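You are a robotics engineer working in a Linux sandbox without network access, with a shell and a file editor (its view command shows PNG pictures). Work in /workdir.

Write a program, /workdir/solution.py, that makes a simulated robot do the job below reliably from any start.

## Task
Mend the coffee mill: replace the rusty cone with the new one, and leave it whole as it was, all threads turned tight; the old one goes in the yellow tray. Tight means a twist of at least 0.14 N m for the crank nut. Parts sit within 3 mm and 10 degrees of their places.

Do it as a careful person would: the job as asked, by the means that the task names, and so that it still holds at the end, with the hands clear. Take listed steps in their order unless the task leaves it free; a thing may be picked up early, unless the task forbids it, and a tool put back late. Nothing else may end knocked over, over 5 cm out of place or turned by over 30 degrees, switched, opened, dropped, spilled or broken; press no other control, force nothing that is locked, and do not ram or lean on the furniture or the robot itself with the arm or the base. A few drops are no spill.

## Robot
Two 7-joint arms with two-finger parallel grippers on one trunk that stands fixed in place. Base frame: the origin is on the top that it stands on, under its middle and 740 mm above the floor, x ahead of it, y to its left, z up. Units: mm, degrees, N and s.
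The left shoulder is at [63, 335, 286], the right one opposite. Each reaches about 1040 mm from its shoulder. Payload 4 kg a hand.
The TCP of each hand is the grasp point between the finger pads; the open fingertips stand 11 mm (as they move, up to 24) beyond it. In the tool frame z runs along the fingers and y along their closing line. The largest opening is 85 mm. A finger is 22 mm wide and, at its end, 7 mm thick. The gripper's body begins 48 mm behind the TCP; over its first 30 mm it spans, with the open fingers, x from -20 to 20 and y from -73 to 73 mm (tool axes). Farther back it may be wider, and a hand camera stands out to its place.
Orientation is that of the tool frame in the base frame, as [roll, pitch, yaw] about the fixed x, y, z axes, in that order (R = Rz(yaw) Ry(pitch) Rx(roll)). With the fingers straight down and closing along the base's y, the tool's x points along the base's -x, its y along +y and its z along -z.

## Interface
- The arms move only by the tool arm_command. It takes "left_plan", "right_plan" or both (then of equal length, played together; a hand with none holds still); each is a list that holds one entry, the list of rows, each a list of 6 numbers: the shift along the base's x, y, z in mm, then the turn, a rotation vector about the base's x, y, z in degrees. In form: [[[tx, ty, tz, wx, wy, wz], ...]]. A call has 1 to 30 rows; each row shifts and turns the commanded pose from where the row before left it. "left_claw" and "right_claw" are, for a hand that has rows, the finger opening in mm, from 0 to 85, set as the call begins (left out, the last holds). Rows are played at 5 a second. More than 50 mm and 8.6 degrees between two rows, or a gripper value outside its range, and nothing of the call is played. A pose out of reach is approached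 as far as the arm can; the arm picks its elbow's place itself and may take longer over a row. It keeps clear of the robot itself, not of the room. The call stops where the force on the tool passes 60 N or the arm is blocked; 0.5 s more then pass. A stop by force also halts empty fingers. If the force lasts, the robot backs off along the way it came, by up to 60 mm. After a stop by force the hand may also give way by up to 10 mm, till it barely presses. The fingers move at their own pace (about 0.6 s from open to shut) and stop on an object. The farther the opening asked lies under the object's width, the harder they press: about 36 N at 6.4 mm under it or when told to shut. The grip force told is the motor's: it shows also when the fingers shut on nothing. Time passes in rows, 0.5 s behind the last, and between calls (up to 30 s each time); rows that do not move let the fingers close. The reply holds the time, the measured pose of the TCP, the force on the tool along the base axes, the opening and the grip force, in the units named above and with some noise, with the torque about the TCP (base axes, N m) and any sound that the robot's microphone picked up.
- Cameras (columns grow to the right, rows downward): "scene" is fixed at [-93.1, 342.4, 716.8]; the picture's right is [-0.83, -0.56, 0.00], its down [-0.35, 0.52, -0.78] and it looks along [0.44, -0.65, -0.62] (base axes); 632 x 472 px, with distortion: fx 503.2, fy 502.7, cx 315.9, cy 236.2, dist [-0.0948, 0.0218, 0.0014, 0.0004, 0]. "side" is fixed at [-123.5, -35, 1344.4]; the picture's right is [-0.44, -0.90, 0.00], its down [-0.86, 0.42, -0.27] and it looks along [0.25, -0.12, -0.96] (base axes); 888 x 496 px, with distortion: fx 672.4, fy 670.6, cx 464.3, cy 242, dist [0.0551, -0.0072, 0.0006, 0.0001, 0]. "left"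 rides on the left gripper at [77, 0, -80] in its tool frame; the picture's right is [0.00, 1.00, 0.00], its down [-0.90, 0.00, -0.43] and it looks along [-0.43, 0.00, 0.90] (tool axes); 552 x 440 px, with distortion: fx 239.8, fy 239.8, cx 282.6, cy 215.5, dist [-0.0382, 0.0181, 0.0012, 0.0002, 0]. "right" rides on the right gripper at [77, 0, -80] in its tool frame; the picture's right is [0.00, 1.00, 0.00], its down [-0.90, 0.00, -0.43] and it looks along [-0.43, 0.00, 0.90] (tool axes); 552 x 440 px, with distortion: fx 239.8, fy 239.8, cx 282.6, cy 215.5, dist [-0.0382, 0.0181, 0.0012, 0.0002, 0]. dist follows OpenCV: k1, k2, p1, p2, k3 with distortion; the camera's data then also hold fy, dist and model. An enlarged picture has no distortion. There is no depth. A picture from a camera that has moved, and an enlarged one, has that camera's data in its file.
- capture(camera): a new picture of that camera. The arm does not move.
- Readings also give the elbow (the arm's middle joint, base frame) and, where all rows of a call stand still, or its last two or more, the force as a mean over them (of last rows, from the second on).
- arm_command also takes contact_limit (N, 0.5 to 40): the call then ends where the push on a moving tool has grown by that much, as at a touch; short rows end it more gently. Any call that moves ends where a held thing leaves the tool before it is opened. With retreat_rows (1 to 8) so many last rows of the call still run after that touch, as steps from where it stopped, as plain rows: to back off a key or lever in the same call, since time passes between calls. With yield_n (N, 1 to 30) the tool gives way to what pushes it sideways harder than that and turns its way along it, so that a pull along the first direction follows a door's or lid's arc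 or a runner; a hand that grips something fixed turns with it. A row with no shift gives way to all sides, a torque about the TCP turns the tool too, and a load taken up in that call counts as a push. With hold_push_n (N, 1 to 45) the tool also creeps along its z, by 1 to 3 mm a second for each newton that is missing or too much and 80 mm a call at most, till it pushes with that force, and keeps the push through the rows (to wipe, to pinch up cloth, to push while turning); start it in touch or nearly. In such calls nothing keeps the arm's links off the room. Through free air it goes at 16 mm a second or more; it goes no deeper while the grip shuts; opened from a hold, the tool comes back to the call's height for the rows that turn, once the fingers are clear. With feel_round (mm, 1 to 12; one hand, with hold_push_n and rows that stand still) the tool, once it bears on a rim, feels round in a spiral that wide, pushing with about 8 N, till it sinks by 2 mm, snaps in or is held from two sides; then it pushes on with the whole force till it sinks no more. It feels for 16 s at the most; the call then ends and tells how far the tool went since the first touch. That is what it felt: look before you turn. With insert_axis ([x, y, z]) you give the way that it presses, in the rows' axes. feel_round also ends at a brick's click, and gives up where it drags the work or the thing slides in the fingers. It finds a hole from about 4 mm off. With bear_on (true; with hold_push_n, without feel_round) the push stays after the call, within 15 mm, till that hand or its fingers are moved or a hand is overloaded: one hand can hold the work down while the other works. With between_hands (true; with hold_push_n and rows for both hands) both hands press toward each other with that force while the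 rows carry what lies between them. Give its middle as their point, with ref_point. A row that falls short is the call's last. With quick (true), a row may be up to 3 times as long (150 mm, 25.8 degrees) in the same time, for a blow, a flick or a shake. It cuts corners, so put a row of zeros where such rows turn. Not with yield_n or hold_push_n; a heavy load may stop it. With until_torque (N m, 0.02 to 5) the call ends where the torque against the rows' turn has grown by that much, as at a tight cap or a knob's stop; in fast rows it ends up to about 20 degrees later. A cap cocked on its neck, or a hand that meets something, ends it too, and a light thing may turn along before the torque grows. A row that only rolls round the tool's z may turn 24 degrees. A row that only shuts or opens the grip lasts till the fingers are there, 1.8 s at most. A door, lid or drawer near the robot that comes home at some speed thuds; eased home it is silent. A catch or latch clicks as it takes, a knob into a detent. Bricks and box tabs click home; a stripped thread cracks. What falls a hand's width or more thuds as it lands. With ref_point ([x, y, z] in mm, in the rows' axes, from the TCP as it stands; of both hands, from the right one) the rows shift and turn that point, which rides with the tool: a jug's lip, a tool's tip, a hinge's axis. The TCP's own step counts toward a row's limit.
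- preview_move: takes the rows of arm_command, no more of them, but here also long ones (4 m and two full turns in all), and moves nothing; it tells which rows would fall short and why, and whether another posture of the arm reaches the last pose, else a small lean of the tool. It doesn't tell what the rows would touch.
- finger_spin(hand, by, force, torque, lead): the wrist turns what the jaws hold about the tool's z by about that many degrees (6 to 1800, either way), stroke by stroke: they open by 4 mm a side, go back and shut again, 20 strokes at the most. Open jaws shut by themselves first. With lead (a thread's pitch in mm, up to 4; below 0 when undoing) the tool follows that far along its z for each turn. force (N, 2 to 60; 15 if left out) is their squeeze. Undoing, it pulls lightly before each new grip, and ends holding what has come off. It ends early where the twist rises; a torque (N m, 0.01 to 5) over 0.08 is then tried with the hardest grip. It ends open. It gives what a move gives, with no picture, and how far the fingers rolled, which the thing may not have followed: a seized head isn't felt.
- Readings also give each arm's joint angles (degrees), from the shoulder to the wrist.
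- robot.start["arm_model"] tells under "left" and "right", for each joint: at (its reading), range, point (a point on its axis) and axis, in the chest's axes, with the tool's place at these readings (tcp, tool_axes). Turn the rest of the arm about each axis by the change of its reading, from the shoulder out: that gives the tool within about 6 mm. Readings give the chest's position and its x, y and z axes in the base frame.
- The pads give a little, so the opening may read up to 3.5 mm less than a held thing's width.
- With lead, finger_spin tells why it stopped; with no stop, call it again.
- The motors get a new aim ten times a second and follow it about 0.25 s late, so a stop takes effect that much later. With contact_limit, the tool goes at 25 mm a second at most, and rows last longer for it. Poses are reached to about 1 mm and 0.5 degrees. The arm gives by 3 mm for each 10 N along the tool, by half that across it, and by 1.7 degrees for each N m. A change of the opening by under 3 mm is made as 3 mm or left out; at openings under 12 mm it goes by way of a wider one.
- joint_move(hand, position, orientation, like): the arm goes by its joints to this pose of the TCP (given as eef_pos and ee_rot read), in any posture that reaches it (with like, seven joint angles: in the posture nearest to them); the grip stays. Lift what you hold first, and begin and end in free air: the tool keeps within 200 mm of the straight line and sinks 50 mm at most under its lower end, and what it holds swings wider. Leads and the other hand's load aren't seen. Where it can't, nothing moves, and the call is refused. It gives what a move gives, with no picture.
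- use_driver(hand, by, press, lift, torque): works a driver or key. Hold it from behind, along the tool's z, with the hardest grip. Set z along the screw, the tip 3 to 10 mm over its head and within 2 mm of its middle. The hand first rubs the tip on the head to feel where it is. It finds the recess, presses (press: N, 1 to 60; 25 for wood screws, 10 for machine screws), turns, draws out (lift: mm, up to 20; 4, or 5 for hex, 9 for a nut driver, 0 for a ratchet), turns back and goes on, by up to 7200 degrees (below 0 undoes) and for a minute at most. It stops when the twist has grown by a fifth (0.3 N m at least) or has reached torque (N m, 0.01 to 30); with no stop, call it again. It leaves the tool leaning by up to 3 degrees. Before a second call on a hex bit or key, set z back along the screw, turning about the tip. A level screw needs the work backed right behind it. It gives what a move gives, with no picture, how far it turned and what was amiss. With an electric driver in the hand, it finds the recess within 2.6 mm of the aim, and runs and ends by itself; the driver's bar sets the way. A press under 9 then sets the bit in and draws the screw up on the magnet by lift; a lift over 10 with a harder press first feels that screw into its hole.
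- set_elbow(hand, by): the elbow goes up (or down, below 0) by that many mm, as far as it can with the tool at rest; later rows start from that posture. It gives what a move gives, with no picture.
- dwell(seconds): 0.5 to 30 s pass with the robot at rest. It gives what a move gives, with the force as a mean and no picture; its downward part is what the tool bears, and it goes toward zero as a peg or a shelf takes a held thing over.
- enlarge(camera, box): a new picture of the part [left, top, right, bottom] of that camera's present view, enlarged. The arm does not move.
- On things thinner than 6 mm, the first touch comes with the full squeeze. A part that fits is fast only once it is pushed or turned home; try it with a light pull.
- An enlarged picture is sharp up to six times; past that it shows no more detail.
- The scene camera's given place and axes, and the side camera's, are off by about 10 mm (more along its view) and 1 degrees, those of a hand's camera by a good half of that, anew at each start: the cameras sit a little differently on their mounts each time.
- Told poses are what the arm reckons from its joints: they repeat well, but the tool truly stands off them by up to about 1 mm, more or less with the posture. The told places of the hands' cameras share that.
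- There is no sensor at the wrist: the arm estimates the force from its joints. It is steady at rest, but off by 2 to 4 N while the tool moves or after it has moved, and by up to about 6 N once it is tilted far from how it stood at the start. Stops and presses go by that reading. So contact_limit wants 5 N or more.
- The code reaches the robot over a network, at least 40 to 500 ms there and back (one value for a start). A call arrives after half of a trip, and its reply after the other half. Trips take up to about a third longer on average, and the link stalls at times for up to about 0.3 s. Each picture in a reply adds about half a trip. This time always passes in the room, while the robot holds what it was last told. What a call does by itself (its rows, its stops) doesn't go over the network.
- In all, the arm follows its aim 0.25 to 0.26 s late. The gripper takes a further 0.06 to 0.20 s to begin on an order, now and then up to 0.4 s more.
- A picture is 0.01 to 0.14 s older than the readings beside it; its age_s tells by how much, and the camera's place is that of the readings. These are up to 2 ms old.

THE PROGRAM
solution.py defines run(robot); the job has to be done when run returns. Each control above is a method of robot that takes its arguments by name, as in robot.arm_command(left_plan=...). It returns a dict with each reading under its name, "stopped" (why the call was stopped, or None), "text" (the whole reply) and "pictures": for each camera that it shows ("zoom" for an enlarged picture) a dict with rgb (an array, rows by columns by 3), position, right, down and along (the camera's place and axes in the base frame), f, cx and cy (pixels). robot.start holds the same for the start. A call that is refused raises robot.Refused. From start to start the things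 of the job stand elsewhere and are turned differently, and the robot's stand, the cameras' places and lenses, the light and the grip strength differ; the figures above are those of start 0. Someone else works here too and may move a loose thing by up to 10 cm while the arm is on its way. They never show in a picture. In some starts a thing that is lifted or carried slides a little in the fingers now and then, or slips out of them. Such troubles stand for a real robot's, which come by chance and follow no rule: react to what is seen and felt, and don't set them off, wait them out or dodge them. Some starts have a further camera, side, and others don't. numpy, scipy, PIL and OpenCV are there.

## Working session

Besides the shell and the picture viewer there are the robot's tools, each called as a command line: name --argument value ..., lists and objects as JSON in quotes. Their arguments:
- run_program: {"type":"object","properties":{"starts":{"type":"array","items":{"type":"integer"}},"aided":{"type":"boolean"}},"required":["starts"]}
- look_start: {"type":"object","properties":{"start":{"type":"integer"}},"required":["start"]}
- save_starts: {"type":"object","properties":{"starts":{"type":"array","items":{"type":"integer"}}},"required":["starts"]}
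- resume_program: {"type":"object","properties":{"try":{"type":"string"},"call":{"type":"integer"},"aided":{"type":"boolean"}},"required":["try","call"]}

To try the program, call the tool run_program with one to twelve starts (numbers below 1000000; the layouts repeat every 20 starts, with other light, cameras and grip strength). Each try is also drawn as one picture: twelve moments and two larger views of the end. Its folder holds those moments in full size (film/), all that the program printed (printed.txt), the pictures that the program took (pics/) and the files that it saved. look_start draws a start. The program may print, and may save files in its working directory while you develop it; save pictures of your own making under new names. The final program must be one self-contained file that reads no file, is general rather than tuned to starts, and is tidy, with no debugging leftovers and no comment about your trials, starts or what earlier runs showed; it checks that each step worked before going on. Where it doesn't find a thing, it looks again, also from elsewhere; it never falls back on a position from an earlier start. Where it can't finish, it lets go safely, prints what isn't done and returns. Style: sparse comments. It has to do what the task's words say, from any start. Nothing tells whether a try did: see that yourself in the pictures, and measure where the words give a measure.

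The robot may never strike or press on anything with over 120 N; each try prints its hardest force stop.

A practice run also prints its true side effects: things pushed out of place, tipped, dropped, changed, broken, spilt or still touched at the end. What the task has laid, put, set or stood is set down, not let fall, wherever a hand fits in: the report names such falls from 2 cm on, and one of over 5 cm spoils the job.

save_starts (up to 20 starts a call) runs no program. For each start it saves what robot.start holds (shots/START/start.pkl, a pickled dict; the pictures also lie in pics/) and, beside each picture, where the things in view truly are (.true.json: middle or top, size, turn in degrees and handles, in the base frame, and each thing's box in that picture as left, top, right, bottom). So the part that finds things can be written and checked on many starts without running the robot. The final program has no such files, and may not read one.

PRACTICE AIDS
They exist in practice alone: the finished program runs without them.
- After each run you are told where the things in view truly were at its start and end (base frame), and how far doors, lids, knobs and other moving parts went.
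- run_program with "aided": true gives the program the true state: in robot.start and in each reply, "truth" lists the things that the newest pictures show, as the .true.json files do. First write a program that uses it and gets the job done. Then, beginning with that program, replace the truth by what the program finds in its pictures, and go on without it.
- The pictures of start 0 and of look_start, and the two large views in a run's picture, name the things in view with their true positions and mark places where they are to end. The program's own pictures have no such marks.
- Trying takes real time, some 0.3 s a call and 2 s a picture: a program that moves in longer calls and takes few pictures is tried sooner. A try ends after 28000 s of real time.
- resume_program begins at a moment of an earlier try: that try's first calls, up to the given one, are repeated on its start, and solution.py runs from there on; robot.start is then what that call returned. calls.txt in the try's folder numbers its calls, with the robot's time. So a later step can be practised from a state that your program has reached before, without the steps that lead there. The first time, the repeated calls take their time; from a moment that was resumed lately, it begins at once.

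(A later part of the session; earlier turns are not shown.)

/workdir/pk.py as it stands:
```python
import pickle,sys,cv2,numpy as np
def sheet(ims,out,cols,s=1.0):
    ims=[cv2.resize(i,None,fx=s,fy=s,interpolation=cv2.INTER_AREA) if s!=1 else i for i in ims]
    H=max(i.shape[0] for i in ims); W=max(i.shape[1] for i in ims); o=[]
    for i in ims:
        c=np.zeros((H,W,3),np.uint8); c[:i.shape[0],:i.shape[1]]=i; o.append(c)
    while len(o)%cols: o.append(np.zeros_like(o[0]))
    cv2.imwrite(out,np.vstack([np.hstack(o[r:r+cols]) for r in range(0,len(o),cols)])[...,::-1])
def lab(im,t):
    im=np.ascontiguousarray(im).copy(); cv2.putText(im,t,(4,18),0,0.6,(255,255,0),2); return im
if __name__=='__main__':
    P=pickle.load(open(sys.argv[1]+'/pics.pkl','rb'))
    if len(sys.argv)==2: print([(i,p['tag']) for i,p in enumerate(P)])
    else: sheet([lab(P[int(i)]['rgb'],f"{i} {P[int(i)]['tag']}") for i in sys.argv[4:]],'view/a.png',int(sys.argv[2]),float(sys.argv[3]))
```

View /workdir/view/a.png

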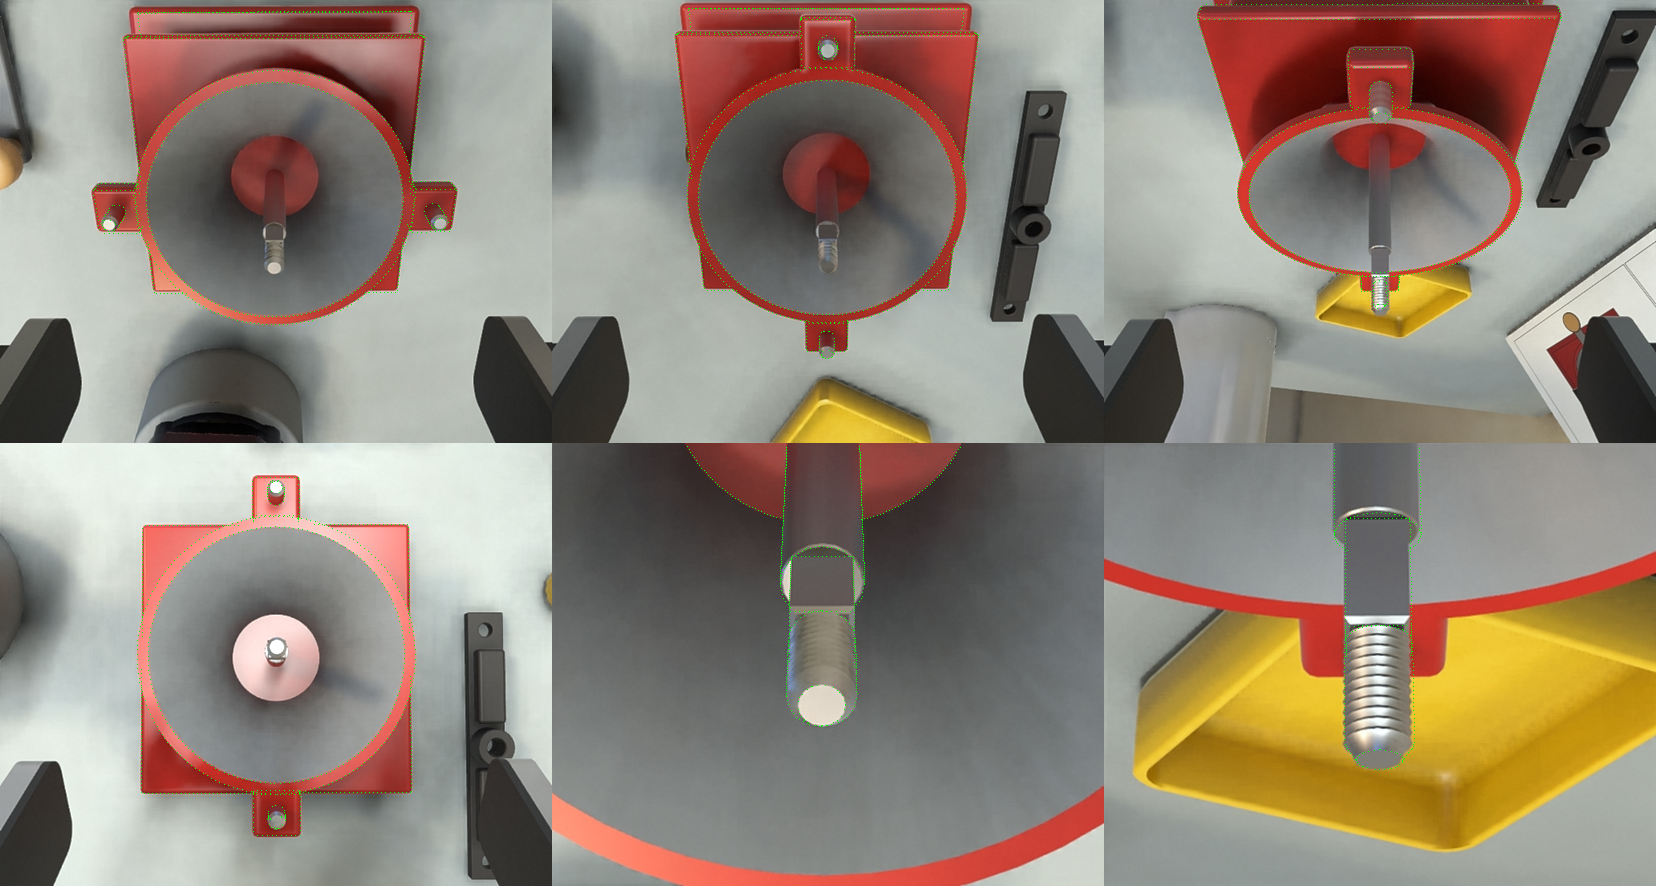

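```bash
cd /workdir && ls -la && cat src/a_geom.py
```

```text
total 116
drwxr-xr-x  8 agent agent 4096 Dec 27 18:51 .
drwxr-xr-x 22 root  root  4096 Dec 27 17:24 ..
-rw-r--r--  1 agent agent  938 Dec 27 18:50 dev.py
-rw-r--r--  1 agent agent  646 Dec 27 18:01 e1.py
-rw-r--r--  1 agent agent 2065 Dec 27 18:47 e10.py
-rw-r--r--  1 agent agent  695 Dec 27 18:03 e2.py
-rw-r--r--  1 agent agent 1339 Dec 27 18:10 e3.py
-rw-r--r--  1 agent agent 1233 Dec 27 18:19 e4.py
-rw-r--r--  1 agent agent 2121 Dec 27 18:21 e5.py
-rw-r--r--  1 agent agent 1864 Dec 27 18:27 e6.py
-rw-r--r--  1 agent agent 1532 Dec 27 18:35 e7.py
-rw-r--r--  1 agent agent 1296 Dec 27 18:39 e8.py
-rw-r--r--  1 agent agent 1188 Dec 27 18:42 e9.py
-rw-r--r--  1 agent agent  872 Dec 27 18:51 g1.py
-rw-r--r--  1 agent agent 3743 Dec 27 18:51 geo.py
-rw-r--r--  1 agent agent 4267 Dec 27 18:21 lib0.py
drwxr-xr-x  2 agent agent 4096 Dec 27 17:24 pics
-rw-r--r--  1 agent agent  881 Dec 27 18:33 pk.py
drwxr-xr-x 18 agent agent 4096 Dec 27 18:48 runs
drwxr-xr-x 22 agent agent 4096 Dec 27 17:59 shots
-rw-r--r--  1 agent agent  434 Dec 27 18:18 showlog.py
-rw-r--r--  1 agent agent 6332 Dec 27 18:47 solution.py
drwxr-xr-x  2 agent agent 4096 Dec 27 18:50 src
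drwxr-xr-x  3 agent agent 4096 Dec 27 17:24 start0
-rw-r--r--  1 agent agent  812 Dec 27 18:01 tools.py
drwxr-xr-x  2 agent agent 4096 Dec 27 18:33 view
"""Mend the coffee mill: take it apart, swap the cone, and build it up again.

Things are found by fitting edge models of them to the hand cameras' pictures.
A pose is a 4 x 4 matrix. The tool's yaw is the way that its camera side points.
"""
import cv2
import numpy as np
from scipy import ndimage
from scipy.spatial import ConvexHull
from scipy.spatial.transform import Rotation

X, Y, Z = np.eye(3)


# ---------------------------------------------------------------- geometry

def wrap(angle, period=360.0):
    return (angle + period / 2) % period - period / 2


def unit(v):
    return v / np.maximum(np.linalg.norm(v, axis=-1, keepdims=True), 1e-9)


def turn(vector):
    return Rotation.from_rotvec(vector, degrees=True).as_matrix()


def rotvec(R):
    return Rotation.from_matrix(R[:3, :3]).as_rotvec(degrees=True)


def frame(position=(0, 0, 0), R=np.eye(3)):
    T = np.eye(4)
    T[:3, :3], T[:3, 3] = R, position
    return T


def inverse(T):
    return frame(-T[:3, :3].T @ T[:3, 3], T[:3, :3].T)


def apply(T, points):
    return np.asarray(points, float) @ T[:3, :3].T + T[:3, 3]


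def shifted(T, by):
    return frame(T[:3, 3] + by, T[:3, :3])


def bearing(v):
    return float(np.degrees(np.arctan2(v[1], v[0])))


def heading(angle):
    return turn(Z * angle)[:, 0]


def between(a, b):
    """The least turn from direction a to direction b, as a rotation vector."""
    axis = np.cross(a, b)
    return unit(axis) * np.degrees(np.arctan2(np.linalg.norm(axis), np.dot(a, b)))


def lean(T):
    return float(np.degrees(np.arccos(np.clip(T[2, 2], -1, 1))))


def apart(A, B):
    return float(np.linalg.norm(A[:3, 3] - B[:3, 3]))


def ring(radius, z, x=0.0, y=0.0, n=32):
    a = np.arange(n) * 2 * np.pi / n
    return np.c_[x + radius * np.cos(a), y + radius * np.sin(a), np.full(n, float(z))]


def square(half_x, half_y, z, x=0.0, y=0.0):
    return np.array([[x + i * half_x, y + j * half_y, z] for i, j in ((1, 1), (-1, 1), (-1, -1), (1, -1))], float)


def block(half_x, half_y, z0, z1, x=0.0, y=0.0):
    return np.vstack([square(half_x, half_y, z0, x, y), square(half_x, half_y, z1, x, y)])


def lathe(profile, x=0.0, y=0.0, n=32):
    return np.vstack([ring(r, z, x, y, n) for r, z in profile])


class Shape:
    """Convex solids (smooth ones show only their outline) and closed marks on upper or lower faces."""

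    def __init__(self, solids=(), smooth=(), marks=(), under=(), blind=()):
        corners, edges, self.planes = [], [], []
        count = 0
        for points, kind in [(p, 2) for p in solids] + [(p, 1) for p in smooth] + [(p, 0) for p in blind]:
            hull = ConvexHull(points)
            self.planes.append(np.unique(hull.equations.round(4), axis=0))
            for i, (simplex, others) in enumerate(zip(hull.simplices, hull.neighbors)):
                for k, j in enumerate(others):
                    m, n = hull.equations[i, :3], hull.equations[j, :3]
                    if kind and j > i and m @ n < 0.99999:
                        edges.append([*(np.delete(simplex, k) + count), *m, *n, kind == 2 and m @ n < 0.8])
            corners.append(points)
            count += len(points)
        self.bulk = np.vstack(corners) if corners else np.zeros((0, 3))
        for points, normal in [(p, Z) for p in marks] + [(p, -Z) for p in under]:
            n = len(points)
            edges += [[count + i, count + (i + 1) % n, *normal, *normal, True] for i in range(n)]
            corners.append(points)
            count += n
        edges = np.array(edges, float).reshape(-1, 9)
        self.corners = np.vstack(corners)
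        self.ends = edges[:, :2].astype(int)
        self.normals = edges[:, 2:5], edges[:, 5:8]
        self.sharp = edges[:, 8] > 0
        low, high = self.corners.min(0), self.corners.max(0)
        self.middle, self.radius = (low + high) / 2, np.linalg.norm(high - low) / 2

    def outline(self, eye, step):
        """Points, about `step` mm apart, of the edges that face the eye, with the edges' directions."""
        a, b = self.corners[self.ends[:, 0]], self.corners[self.ends[:, 1]]
        one, two = (((eye - a) * n).sum(1) > 0 for n in self.normals)
        shown = np.flatnonzero((one != two) | (self.sharp & one & two))
        length = np.linalg.norm(b[shown] - a[shown], axis=1)
        end = np.cumsum(length)
        at = np.arange(step / 2, end[-1] if len(end) else 0, step)
        i = np.searchsorted(end, at)
        edge, part = shown[i], 1 - (end[i] - at) / length[i]
        along = b[edge] - a[edge]
        return a[edge] + part[:, None] * along, unit(along), edge, part

    def hides(self, points, eye, margin=-0.2):
        hidden = np.zeros(len(points), bool)
        for planes in self.planes:
            depth = points @ planes[:, :3].T + planes[:, 3] - margin
            slope = (eye - points) @ planes[:, :3].T
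            t = -depth / np.where(np.abs(slope) < 1e-9, 1e-9, slope)
            enter = np.where(slope < 0, t, 0).max(1, initial=0)
            leave = np.where(slope >= 0, t, 1).min(1, initial=1)
            hidden |= enter < leave
        return hidden

    def holds(self, points, margin=0.0):
        inside = np.zeros(len(points), bool)
        for planes in self.planes:
            inside |= (points @ planes[:, :3].T + planes[:, 3] < margin).all(1)
        return inside
```

```bash
cd /workdir && cat src/c_vision.py && cat dev.py && cat geo.py && cat g1.py
```

```text
# ---------------------------------------------------------------- fitting shapes to pictures

class View:
    """An undistorted picture, the pose of its camera, and what is known to stand in the way."""

    def __init__(self, picture, pose, screens=()):
        self.rgb = np.ascontiguousarray(picture["rgb"])
        self.pose, self.screens = pose, list(screens)
        self.f, self.centre = picture["f"], np.array([picture["cx"], picture["cy"]])
        self.size = np.array(self.rgb.shape[1::-1])
        self.tone = np.log(cv2.GaussianBlur(self.rgb.astype(np.float32), (0, 0), 0.8) + 12)
        r, g, b = np.moveaxis(self.tone, 2, 0)
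        self.layers = np.dstack([(r + g + b) / 3, 0.8 * (r - g), 0.6 * (g - b)])
        steps = np.linalg.norm(self.layers[:, 2:] - self.layers[:, :-2], axis=2) / 2
        self.faint = 0.008 + 3 * float(np.median(steps))

    @property
    def eye(self):
        return self.pose[:3, 3]

    def project(self, points):
        local = (points - self.eye) @ self.pose[:3, :3]
        return local[..., :2] / np.maximum(local[..., 2:], 1.0) * self.f + self.centre

    def covers(self, pixels, border=2):
        return ((pixels >= border) & (pixels <= self.size - 1 - border)).all(-1)

    def ray(self, pixels):
        flat = (np.asarray(pixels, float) - self.centre) / self.f
        return np.concatenate([flat, np.ones_like(flat[..., :1])], -1) @ self.pose[:3, :3].T

    def on_level(self, pixels, z):
        ray = self.ray(pixels)
        return self.eye + ray * ((z - self.eye[2]) / np.minimum(ray[..., 2:], -1e-3))

    def scale(self, point):
        """Pixels for each mm at that point."""
        return self.f / max((point - self.eye) @ self.pose[:3, 2], 20.0)

    def screened(self, points, screens=(), margin=0.6):
        hidden = np.zeros(len(points), bool)
        for shape, T in [*self.screens, *screens]:
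            back = inverse(T)
            hidden |= shape.hides(apply(back, points), apply(back, self.eye), margin)
        return hidden

    def edges(self, shape, T, screens=(), spacing=5.0):
        """Edge points of the shape that this view should show: place, direction, pixel, normal."""
        eye = apply(inverse(T), self.eye)
        step = max(spacing / self.scale(apply(T, shape.middle)), 0.3)
        local, along, edge, part = shape.outline(eye, step)
        points = apply(T, local)
        pixels = self.project(points)
        keep = np.flatnonzero(self.covers(pixels, 3))
        keep = keep[~shape.hides(local[keep], eye)]
        keep = keep[~self.screened(points[keep], screens)]
        run = self.project(apply(T, local[keep] + 0.1 * along[keep])) - pixels[keep]
        self.last = edge[keep], part[keep]
        return local[keep], pixels[keep], unit(run)[:, ::-1] * [1, -1]

    def profiles(self, pixels, normals, offsets):
        """Contrast across each edge point, at evenly spaced offsets along its normal."""
        gap = offsets[1] - offsets[0]
        reach = np.r_[offsets[0] - gap, offsets, offsets[-1] + gap]
        total = 0
        for side in (-1.5, 0, 1.5):
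            start = pixels + side * normals[:, ::-1] * [1, -1]
            at = (start[:, None] + reach[:, None] * normals[:, None]).astype(np.float32)
            total = total + cv2.remap(self.layers, at, None, cv2.INTER_LINEAR, borderMode=cv2.BORDER_REPLICATE)
        return np.linalg.norm(total[:, 2:] - total[:, :-2], axis=2) / (6 * gap)

    def peaks(self, pixels, normals, reach):
        """Where edges cross each normal, and how clear (0 to 1) each is."""
        offsets = np.arange(-np.ceil(reach) - 1, np.ceil(reach) + 1.5)
        contrast = self.profiles(pixels, normals, offsets)
        before, here, after = contrast[:, :-2], contrast[:, 1:-1], contrast[:, 2:]
        fine = 0.5 * (before - after) / np.minimum(before - 2 * here + after, -1e-9)
        clear = here ** 2 / (here ** 2 + self.faint ** 2) * (0.6 + 0.4 * here / (here + 0.1))
        return offsets[1:-1] + fine.clip(-0.5, 0.5), clear * ((here >= before) & (here > after))


def nudge(T, step, pivot):
    """T after a shift and a turn about the pivot, both in the axes of the frame `pivot`."""
    return pivot @ frame(step[:3], turn(step[3:])) @ inverse(pivot) @ T


def slopes(view, points, normals, pivot):
    """How far each edge point moves along its normal for each of nudge's six numbers."""
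    R = view.pose[:3, :3]
    local = (points - view.eye) @ R
    depth = local[:, 2:]
    push = np.c_[normals, -(normals * local[:, :2]).sum(1, keepdims=True) / depth] * view.f / depth
    push = push @ R.T @ pivot[:3, :3]
    return np.c_[push, np.cross(apply(inverse(pivot), points), push) * np.pi / 180]


def attraction(at, clear, offset, width):
    """The mean place of the edges near each offset, and how much to trust it."""
    pull = clear * np.exp(-0.5 * ((at - offset[:, None]) / width) ** 2)
    total = pull.sum(1)
    return (pull * at).sum(1) / (total + 1e-9), total / (total + 0.25)


def agreement(views, shape, T, screens=(), slack=0.35):
    """The share of the shape's edges that the pictures bear out, and their length in mm."""
    hits, length = [np.zeros(0)], 0.0
    for view in views:
        local, pixels, normals = view.edges(shape, T, screens)
        if len(local):
            scale = view.scale(apply(T, shape.middle))
            width = max(0.9, slack * scale)
            at, clear = view.peaks(pixels, normals, 2 * width)
            hits.append((clear * np.exp(-0.5 * (at / width) ** 2)).max(1))
            length = max(length, len(local) * max(5.0 / scale, 0.3))
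    hits = np.concatenate(hits)
    return (float(hits.sum() / (len(hits) + 3)), length)


def fit(views, shape, T, spread, reach=3.0, screens=(), axes=None, pivot=(0, 0, 0)):
    """Refine T. `spread` is how far each of its six numbers is expected to be off, in `axes`."""
    axes = np.eye(3) if axes is None else axes[:3, :3]
    spread = np.maximum(np.asarray(spread, float), 1e-4)
    moved = np.zeros(6)
    for stage_reach in (reach, min(reach / 2.5, 1.5), 0.5):
        found = []
        for view in views:
            local, pixels, normals = view.edges(shape, T, screens)
            if len(local):
                span = np.clip(stage_reach * view.scale(apply(T, shape.middle)), 2.0, 45.0)
                found.append((view, local, pixels, normals, span, *view.peaks(pixels, normals, 1.6 * span)))
        for narrow in (0.7, 0.7, 0.55, 0.45, 0.35, 0.3, 0.25, 0.25):
            about = frame(apply(T, pivot), axes)
            stiffness, force = np.diag(spread ** -2), -moved * spread ** -2
            for view, local, pixels, normals, span, at, clear in found:
                points = apply(T, local)
                offset = ((view.project(points) - pixels) * normals).sum(1)
                width = max(span * narrow, 0.8)
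                goal, trust = attraction(at, clear, offset, width)
                J = slopes(view, points, normals, about)
                weight = 0.15 * trust / width ** 2
                stiffness += (J.T * weight) @ J
                force += J.T @ (weight * (goal - offset))
            step = np.linalg.solve(stiffness, force)
            T, moved = nudge(T, step, about), moved + step
    return T
import pickle, numpy as np, cv2, json, glob, sys
for f in ('a_geom','c_vision'): exec(open(f'/workdir/src/{f}.py').read())
from pk import sheet, lab
def toolpose(p):
    s=p['state'];h=p['hand']; return frame(s[h+'_eef_pos'],Rotation.from_euler('xyz',s[h+'_ee_rot'],degrees=True).as_matrix())
def told(p):
    U,_,V=np.linalg.svd(np.c_[p['right'],p['down'],p['along']]); return frame(p['position'],U@V)
def load(r): return pickle.load(open(glob.glob(f'/workdir/runs/{r}*/pics.pkl')[0],'rb'))
def draw(view,items,up=1,screens=()):
    im=cv2.resize(view.rgb,None,fx=up,fy=up,interpolation=cv2.INTER_CUBIC) if up!=1 else view.rgb.copy()
    for k,(shape,T) in enumerate(items):
        _,px,_=view.edges(shape,T,[i for j,i in enumerate(items) if j!=k]+list(screens),spacing=4/up)
        for u in px: im[int(round((u[1]+.5)*up-.5)),int(round((u[0]+.5)*up-.5))]=[(0,255,0),(0,255,255),(255,0,255),(255,255,0),(80,80,255)][k%5]
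    return im
from dev import *
from scipy.optimize import least_squares
NOM=frame([77,0,-80],np.array([[0,1,0],[-0.9026,0,-0.4305],[-0.4305,0,0.9026]]).T); U,_,V=np.linalg.svd(NOM[:3,:3]); NOM[:3,:3]=U@V
G=dict(base=64.,base_z=7.,top=59.,top_z0=43.,top_z=50.,rim=51.,rim_in=47.,rim_z=84.,lug=67.,lug_w=9.,lug_z0=76.,pin=59.,pin_r=3.,pin_z=93.,pin_t=2.,pin_top=95.,
 floor=18.5,floor_z=50.,sh_r=4.,sh_z=102.,sq=3.,sq_z=113.,th_r=3.,th_z=123.,tip_r=2.,tip_z=125.)
def mill(g):
    s=[block(g['base'],g['base'],0,g['base_z']),block(g['top'],g['top'],g['top_z0'],g['top_z'])]
    for k in (1,-1):
        s.append(block((g['lug']-51)/2,g['lug_w'],g['lug_z0'],g['rim_z'],k*(g['lug']+51)/2))
        s.append(lathe([(g['pin_r'],g['rim_z']),(g['pin_r'],g['pin_z']),(g['pin_t'],g['pin_top'])],k*g['pin'],n=16))
    bowl=lathe([(22,50),(g['rim']-1,g['rim_z']-4),(g['rim']-1,g['rim_z'])])
    return Shape(s,marks=[ring(g['rim'],g['rim_z'],n=64),ring(g['rim_in'],g['rim_z'],n=64)],blind=[bowl,block(52,52,7,44)])
def shaft(g):
    return Shape([lathe([(g['sh_r'],50),(g['sh_r'],g['sh_z'])],n=16),block(g['sq'],g['sq'],g['sh_z'],g['sq_z']),lathe([(g['th_r'],g['sq_z']),(g['th_r'],g['th_z']),(g['tip_r'],g['tip_z'])],n=16)],marks=[ring(g['floor'],g['floor_z'])])
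G.update(pad_w=11.,pad_t=7.3,pad_l=37.5,pad_y=0.,tip85=11.,tip30=23.,rub=1.5)
def pads(g,w):
    tip=np.interp(w,[30,85],[g['tip30'],g['tip85']]); y=w/2+g['pad_y']
    return Shape([block(g['pad_w'],g['pad_t']/2,tip-g['pad_l'],tip,0,k*(y+g['pad_t']/2)) for k in (1,-1)])
def bundle(obs,g,free,x0,poses,prior=None,rounds=(8,4,2.5,2),verbose=True):
    """obs: list of (view,[(builder,posekey)]); poses(x)->(dict key->T, list cam poses); free: geometry names"""
    x=np.r_[x0,[g[k] for k in free]]; n=len(x0); xs=x.copy()
    def build(x):
        gg=dict(g,**dict(zip(free,x[n:]))); key=tuple(x[n:]); 
        if key not in cache: cache[key]={}
        c=cache[key]
        for v,it in obs:
            for b,_ in it:
                if b not in c: c[b]=b(gg)
        return c,poses(x[:n])
    for reach in rounds:
        cache={}; S,(Ts,cams)=build(x); M=[]
        for i,(v,it) in enumerate(obs):
            v.pose=cams[i]
            for b,k in it:
                T=Ts[k]; loc,px,nn=v.edges(S[b],T,[(S[b2],Ts[k2]) for b2,k2 in it if b2 is not b and b2 not in NOSCREEN and b not in NOSCREENED],spacing=4)
                if not len(loc): continue
                e,part=v.last; at,cl=v.peaks(px,nn,reach*1.5)
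                sc=cl*np.exp(-.5*(at/(reach*.7))**2); j=sc.argmax(1); r=np.arange(len(j)); ok=sc[r,j]>0.2
                M.append((i,b,k,S[b].ends[e[ok]],part[ok],px[ok]+nn[ok]*at[r,j][ok,None],nn[ok]))
        def res(x):
            S,(Ts,cams)=build(x); o=[]
            for i,b,k,ends,part,q,nn in M:
                v=obs[i][0]; v.pose=cams[i]; c=S[b].corners
                p=c[ends[:,0]]+part[:,None]*(c[ends[:,1]]-c[ends[:,0]])
                o.append(((v.project(apply(Ts[k],p))-q)*nn).sum(1))
            o.append((x[n:]-xs[n:])*0.3)
            if prior is not None: o.append(prior(x[:n]))
            return np.concatenate(o)
        for it in range(4):
            r0=res(x); J=np.stack([(res(x+np.eye(len(x))[j]*1e-3)-r0)/1e-3 for j in range(len(x))],1)
            w=1/(1+(r0/(reach*.3))**2); nm=sum(len(m[4]) for m in M); w[nm:]=1
            x=x-np.linalg.solve((J.T*w)@J+1e-4*np.eye(len(x)),J.T@(w*r0))
        if verbose: print(reach,nm,'med',np.median(abs(res(x)[:nm])).round(3))
    S,(Ts,cams)=build(x)
    for (v,_),c in zip(obs,cams): v.pose=c
    g.update({k:round(float(a),2) for k,a in zip(free,x[n:])})
    return x[:n],S,Ts
NOSCREEN=set(); NOSCREENED={shaft}
def T6(x): return frame(x[:3],turn(x[3:6]))
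def T3(x,z=0): return frame([x[0],x[1],z],turn(Z*x[2]))
from geo import *
P=load('008'); ids=[2,4,6,8,10,12,3,5,7,9,11,13]
pf=lambda g:pads(g,85.1)
obs=[(View(P[i],told(P[i])),[(mill,'m'),(shaft,'m')]+([(pf,i)] if P[i]['tag']=='bare' else [])) for i in ids]
obs2=[(v,[a for a in it if a[0] is not pf]) for v,it in obs]
for mode in ('told','tool'):
    g=dict(G)
    def poses(x):
        return {'m':T3(x[:3])},[(told(P[i]) if mode=='told' else toolpose(P[i])@NOM)@T6(x[3:9]) for i in ids]
    x=np.r_[181.2,-23.5,-87,np.zeros(6)]
    x,S,Ts=bundle(obs2[:6],g,[],x,poses,rounds=(16,10),verbose=False)
    free=[k for k in G if not k.startswith(('pad','tip8','tip3','rub')) and k not in('rim_z','floor_z')]
    x,S,Ts=bundle(obs2,g,free,x,poses,rounds=(10,6,4,2.5))
    print(mode,x.round(2),g)
sheet([draw(obs2[k][0],[(S[mill],Ts['m'])]) if k<6 else draw(obs2[k][0],[(S[shaft],Ts['m'])]) for k in (0,1,3,5,6,9)],'view/a.png',3)
```

```bash
cd /workdir && cat lib0.py && cat pk.py && cat e10.py && ls runs
```

```text
import numpy as np, time, os, json, pickle
from scipy.spatial.transform import Rotation as Rot
def Rof(rpy): return Rot.from_euler('xyz',rpy,degrees=True).as_matrix()
def Rz(a): return Rot.from_euler('z',a,degrees=True).as_matrix()
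def wrap(a): return (a+180)%360-180
def down(yaw,tilt=0):
    return Rz(yaw)@np.diag([1.,-1,-1])@Rot.from_euler('y',tilt,degrees=True).as_matrix()
CAM=np.array([77.,0,-80]); ALONG=np.array([-0.43,0,0.903])
SH={'left':np.array([60.,330]),'right':np.array([60.,-330])}
def az(h,p): d=np.array(p[:2])-SH[h]; return np.degrees(np.arctan2(d[1],d[0]))
class X:
    def __init__(s,robot):
        s.r=robot; s.last=dict(robot.start); s.n=0; s.log=[]; s.cmd={h:s.pose(h) for h in SH}; s.pics=[]
    def call(s,name,**k):
        r=getattr(s.r,name)(**k); s.n+=1
        s.last.update({a:b for a,b in r.items() if a!='pictures'})
        s.log.append((name,k,{a:b for a,b in r.items() if a!='pictures'},{c:{a:b for a,b in p.items() if a!='rgb'} for c,p in (r.get('pictures') or {}).items()}))
        if 'hand' in k: s.cmd[k['hand']]=s.pose(k['hand'])
        return r
    def keep(s,tag,h,r):
        for c,p in r['pictures'].items():
            s.pics.append(dict(p,tag=tag,hand=h,n=s.n,state={a:b for a,b in s.last.items() if a not in('pictures','text','arm_model')}))
    def save(s): pickle.dump(s.log,open('log.pkl','wb')); pickle.dump(s.pics,open('pics.pkl','wb'))
    def pose(s,h): return np.array(s.last[h+'_eef_pos'],float),Rof(s.last[h+'_ee_rot'])
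    def st(s,h):
        L=s.last; return f"#{s.n} t={L['time']} p={L[h+'_eef_pos']} r={L[h+'_ee_rot']} F={L[h+'_wrist_force']} M={L[h+'_moment']} w={L[h+'_grip_width']} g={L[h+'_gripper_force']} {(L.get('stopped') or '')[:70]}"
    def extra(s):
        return [l for l in s.last['text'].split('\n') if not l.startswith(('left_','right_','time','chest','right joints','left joints'))]
    def rows(s,h,rows,claw=None,**k):
        while rows:
            a={h+'_plan':[[list(map(float,r)) for r in rows[:30]]]}
            if claw is not None: a[h+'_claw']=claw
            r=s.call('arm_command',**a,**k)
            p,R=s.cmd[h]
            for q in rows[:30]: p=p+q[:3]; R=Rot.from_rotvec(q[3:],degrees=True).as_matrix()@R
            s.cmd[h]=(p,R); rows=rows[30:]
            if 'out of reach' in r['text']: print(s.extra()); raise RuntimeError('reach')
            if r['stopped'] or 'hold_push_n' in k: s.cmd[h]=s.pose(h)
            if r['stopped']: break
        return r
    def yaw(s,h):
        p,R=s.cmd[h]; y=np.degrees(np.arctan2(R[1,0],R[0,0])); a=az(h,p); rel=wrap(y-a)
        q=s.last[h+'_joint angles'][6]*(1 if h=='right' else -1)
        if abs(rel)>120 and rel*q<0: rel-=360*np.sign(rel)
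        return a+rel
    def go(s,h,p=None,yaw=None,tilt=0,claw=None,step=40,still=0,**k):
        p0,R0=s.cmd[h]; p=p0 if p is None else np.array(p,float); y0=s.yaw(h)
        y1=y0 if yaw is None else az(h,p)+wrap(yaw-az(h,p))
        w=Rot.from_matrix(down(y0,tilt)@R0.T).as_rotvec(degrees=True)
        n=int(max(1,np.ceil(np.linalg.norm(p-p0)/step),np.ceil((abs(y1-y0)+np.linalg.norm(w))/8.3)))
        rows=[]; R=R0
        for i in range(1,n+1):
            Q=Rz((y1-y0)*i/n)@Rot.from_rotvec(w*i/n,degrees=True).as_matrix()@R0
            rows.append(np.r_[(p-p0)/n,Rot.from_matrix(Q@R.T).as_rotvec(degrees=True)]); R=Q
        return s.rows(h,rows+[np.zeros(6)]*still,claw,**k)
    def grip(s,h,w,n=1): return s.rows(h,[np.zeros(6)]*n,w)
    def view(s,h,P,yaw,dist,tilt=0):
        R=down(yaw,tilt); return s.go(h,np.array(P)-R@(CAM+ALONG*dist),yaw,tilt,still=1)
    def zoom(s,h,P,half,tag=''):
        p,R=s.pose(h); q=R.T@(np.array(P)-p)-CAM
        z=q@ALONG; u=282.6+239.8*q[1]/z; v=215.5+239.8*(q@[-0.903,0,-0.43])/z; a=239.8*half/z
        b=[max(0,u-a*1.25),max(0,v-a),min(552,u+a*1.25),min(440,v+a)]
        r=s.call('enlarge',camera=h,box=[int(round(x)) for x in b]); s.keep(tag,h,r); return r
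    def cap(s,h,tag=''): s.keep(tag,h,s.call('capture',camera=h))
    def T(s,name):
        for t in s.last['truth']:
            if t['name']==name: return t
def tr(x,names):
    return [(t['name'],t['centre'],t['yaw'],t['tilt']) for t in x.last['truth'] if t['name'] in names]
def unit(a): return np.array([np.cos(np.radians(a)),np.sin(np.radians(a)),0])
import pickle,sys,cv2,numpy as np
def sheet(ims,out,cols,s=1.0):
    ims=[cv2.resize(i,None,fx=s,fy=s,interpolation=cv2.INTER_AREA) if s!=1 else i for i in ims]
    H=max(i.shape[0] for i in ims); W=max(i.shape[1] for i in ims); o=[]
    for i in ims:
        c=np.zeros((H,W,3),np.uint8); c[:i.shape[0],:i.shape[1]]=i; o.append(c)
    while len(o)%cols: o.append(np.zeros_like(o[0]))
    cv2.imwrite(out,np.vstack([np.hstack(o[r:r+cols]) for r in range(0,len(o),cols)])[...,::-1])
def lab(im,t):
    im=np.ascontiguousarray(im).copy(); cv2.putText(im,t,(4,18),0,0.6,(255,255,0),2); return im
if __name__=='__main__':
    P=pickle.load(open(sys.argv[1]+'/pics.pkl','rb'))
    if len(sys.argv)==2: print([(i,p['tag']) for i,p in enumerate(P)])
    else: sheet([lab(P[int(i)]['rgb'],f"{i} {P[int(i)]['tag']}") for i in sys.argv[4:]],'view/a.png',int(sys.argv[2]),float(sys.argv[3]))
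def both(x,goal):
    plan={}
    for h,(p,yaw) in goal.items():
        p0,R0=x.cmd[h]; y0=x.yaw(h); y1=y0 if yaw is None else az(h,p)+wrap(yaw-az(h,p))
        plan[h]=np.r_[np.array(p)-p0,0,0,y1-y0]
    n=int(max(max(np.ceil(np.linalg.norm(d[:3])/45),np.ceil(abs(d[5])/8.5),1) for d in plan.values()))
    r=x.call('arm_command',**{h+'_plan':[[list(map(float,d/n))]*n] for h,d in plan.items()})
    if 'out of reach' in r['text'] or r['stopped']: print(x.extra())
    for h,d in plan.items(): x.cmd[h]=(x.cmd[h][0]+d[:3],Rz(d[5])@x.cmd[h][1])
def box(x,h,b,tag): x.keep(tag,h,x.call('enlarge',camera=h,box=b))
def run(robot):
  x=X(robot); t0=time.time(); truth={t['name']:t for t in x.last['truth']}
  try:
    both(x,{h:(np.r_[x.cmd[h][0][:2],450],None) for h in SH})
    both(x,{'left':([280,170,450],0),'right':([280,-170,450],0)})
    for h in SH:
        print(h,x.last[h+'_joint angles'],x.last[h+'_elbow']); x.call('set_elbow',hand=h,by=200); print(h,x.last[h+'_joint angles'],x.last[h+'_elbow'])
    for h in SH:
        box(x,h,[0,0,552,440],'wide')
        for b in ([0,0,276,220],[276,0,552,220],[0,160,276,380],[276,160,552,380]): box(x,h,b,'tile')
        for t in x.last['truth']: truth[t['name']]=t
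    M=np.array(truth['coffee mill']['centre'])*[1,1,0]
    h,o=('left','right') if M[1]<0 else ('right','left'); a=az(h,M)
    box(x,h,[90,240,240,400],'fingerA'); box(x,h,[330,240,480,400],'fingerB')
    both(x,{h:(M+[0,0,400],a),o:([130,np.sign(SH[o][1])*640,450],None)})
    for y,d in ((-80,260),(0,230),(80,260)):
        x.view(h,M+[0,0,90],a+y,d); x.zoom(h,M+[0,0,80],95,'whole')
    print(h,x.last[h+'_joint angles'],x.last[h+'_elbow'])
    x.grip(h,30); box(x,h,[205,235,360,400],'fingerC'); x.grip(h,85)
    C=np.array(truth['new cone']['centre'])
    x.go(h,M+[0,0,260],a)
    try:
        x.view(h,C,az(h,C),270); x.zoom(h,C,35,'new'); box(x,h,[0,0,552,440],'wide2')
    except RuntimeError: pass
    print(h,x.last[h+'_joint angles'],x.last[h+'_elbow'],time.time()-t0)
  finally:
    x.save(); json.dump(truth,open('truth.json','w'))
002_start0
003_start5
004_start5
005_start5
006_start5
007_start5
008_start5
009_start5
010_start5
011_start5
012_start20
012_start22
012_start24
012_start27
012_start29
012_start34
```

View /workdir/start0/pics/000_scene.png

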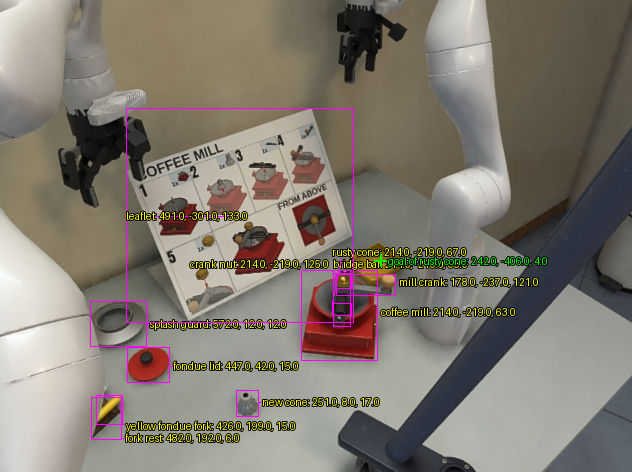

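```bash
cd /workdir && python pk.py runs/008_start5 4 0.75 14 15 16 17 18 19 20 21 22 23 24 25 26 27 28 29 30 31 33 32 && cat shots/5/pics/*scene*.true.json | head -c 5000
```

```text
{"time_s": 0.0, "things": [{"name": "coffee mill", "centre": [181.0, -24.0, 63.0], "size": [134.0, 130.0, 125.0], "yaw": -87.0, "tilt": 0, "foot_top_z": [0.0, 125.0], "box": [253, 272, 352, 367]}, {"name": "new cone", "centre": [304.0, 174.0, 17.0], "size": [34.0, 34.0, 33.0], "yaw": 15.0, "tilt": 0, "foot_top_z": [0.0, 33.0], "box": [252, 220, 268, 240]}, {"name": "bridge bar", "centre": [181.0, -24.0, 93.0], "size": [134.0, 18.0, 18.0], "yaw": -87.0, "tilt": 0, "foot_top_z": [84.0, 102.0], "box": [267, 274, 339, 318]}, {"name": "mill crank", "centre": [141.0, -26.0, 121.0], "size": [97.0, 25.0, 40.0], "yaw": -177.0, "tilt": 1, "foot_top_z": [100.0, 142.0], "box": [267, 287, 309, 328]}, {"name": "crank nut", "centre": [181.0, -24.0, 125.0], "size": [27.0, 27.0, 20.0], "yaw": -87.0, "tilt": 0, "foot_top_z": [114.0, 135.0], "box": [293, 274, 310, 290]}, {"name": "rusty cone", "centre": [181.0, -24.0, 67.0], "size": [34.0, 34.0, 33.0], "yaw": -87.0, "tilt": 0, "foot_top_z": [50.0, 83.0], "box": [293, 300, 313, 315]}, {"name": "scrap", "top": [203.0, -238.0, 4.0], "size": [94.0, 79.0], "yaw": -117.0}, {"name": "leaflet", "centre": [465.0, -158.0, 133.0], "size": [420.0, 193.0, 265.0], "yaw": -105.0, "tilt": 0, "foot_top_z": [0.0, 265.0], "box": [335, 88, 598, 356]}, {"name": "fondue lid", "centre": [447.0, 192.0, 15.0], "size": [72.0, 72.0, 29.0], "yaw": -90.0, "tilt": 0, "foot_top_z": [0.0, 29.0], "box": [278, 178, 311, 202]}, {"name": "splash guard", "centre": [572.0, 162.0, 12.0], "size": [112.0, 112.0, 24.0], "yaw": -90.0, "tilt": 0, "foot_top_z": [0.0, 24.0], "box": [313, 148, 361, 180]},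 {"name": "yellow fondue fork", "centre": [426.0, 349.0, 15.0], "size": [12.0, 12.0, 157.0], "yaw": 0.0, "tilt": 87, "foot_top_z": [2.0, 27.0], "box": [210, 152, 262, 179]}, {"name": "white fondue fork", "centre": [462.0, 349.0, 15.0], "size": [12.0, 12.0, 157.0], "yaw": 0.0, "tilt": 87, "foot_top_z": [2.0, 27.0], "box": [221, 144, 272, 170]}, {"name": "blue fondue fork", "centre": [498.0, 349.0, 15.0], "size": [12.0, 12.0, 157.0], "yaw": 0.0, "tilt": 87, "foot_top_z": [2.0, 27.0], "box": [230, 137, 281, 162]}, {"name": "green fondue fork", "centre": [534.0, 349.0, 15.0], "size": [12.0, 12.0, 157.0], "yaw": 0.0, "tilt": 87, "foot_top_z": [2.0, 27.0], "box": [240, 129, 291, 154]}, {"name": "fork rest", "centre": [482.0, 342.0, 6.0], "size": [120.0, 135.0, 12.0], "yaw": -90.0, "tilt": 0, "foot_top_z": [0.0, 12.0], "box": [215, 133, 288, 184]}, {"name": "fondue pot", "centre": [652.0, 297.0, 28.0], "size": [106.0, 140.0, 56.0], "yaw": -90.0, "tilt": 0, "foot_top_z": [0.0, 56.0], "box": [287, 98, 332, 140]}]}
```

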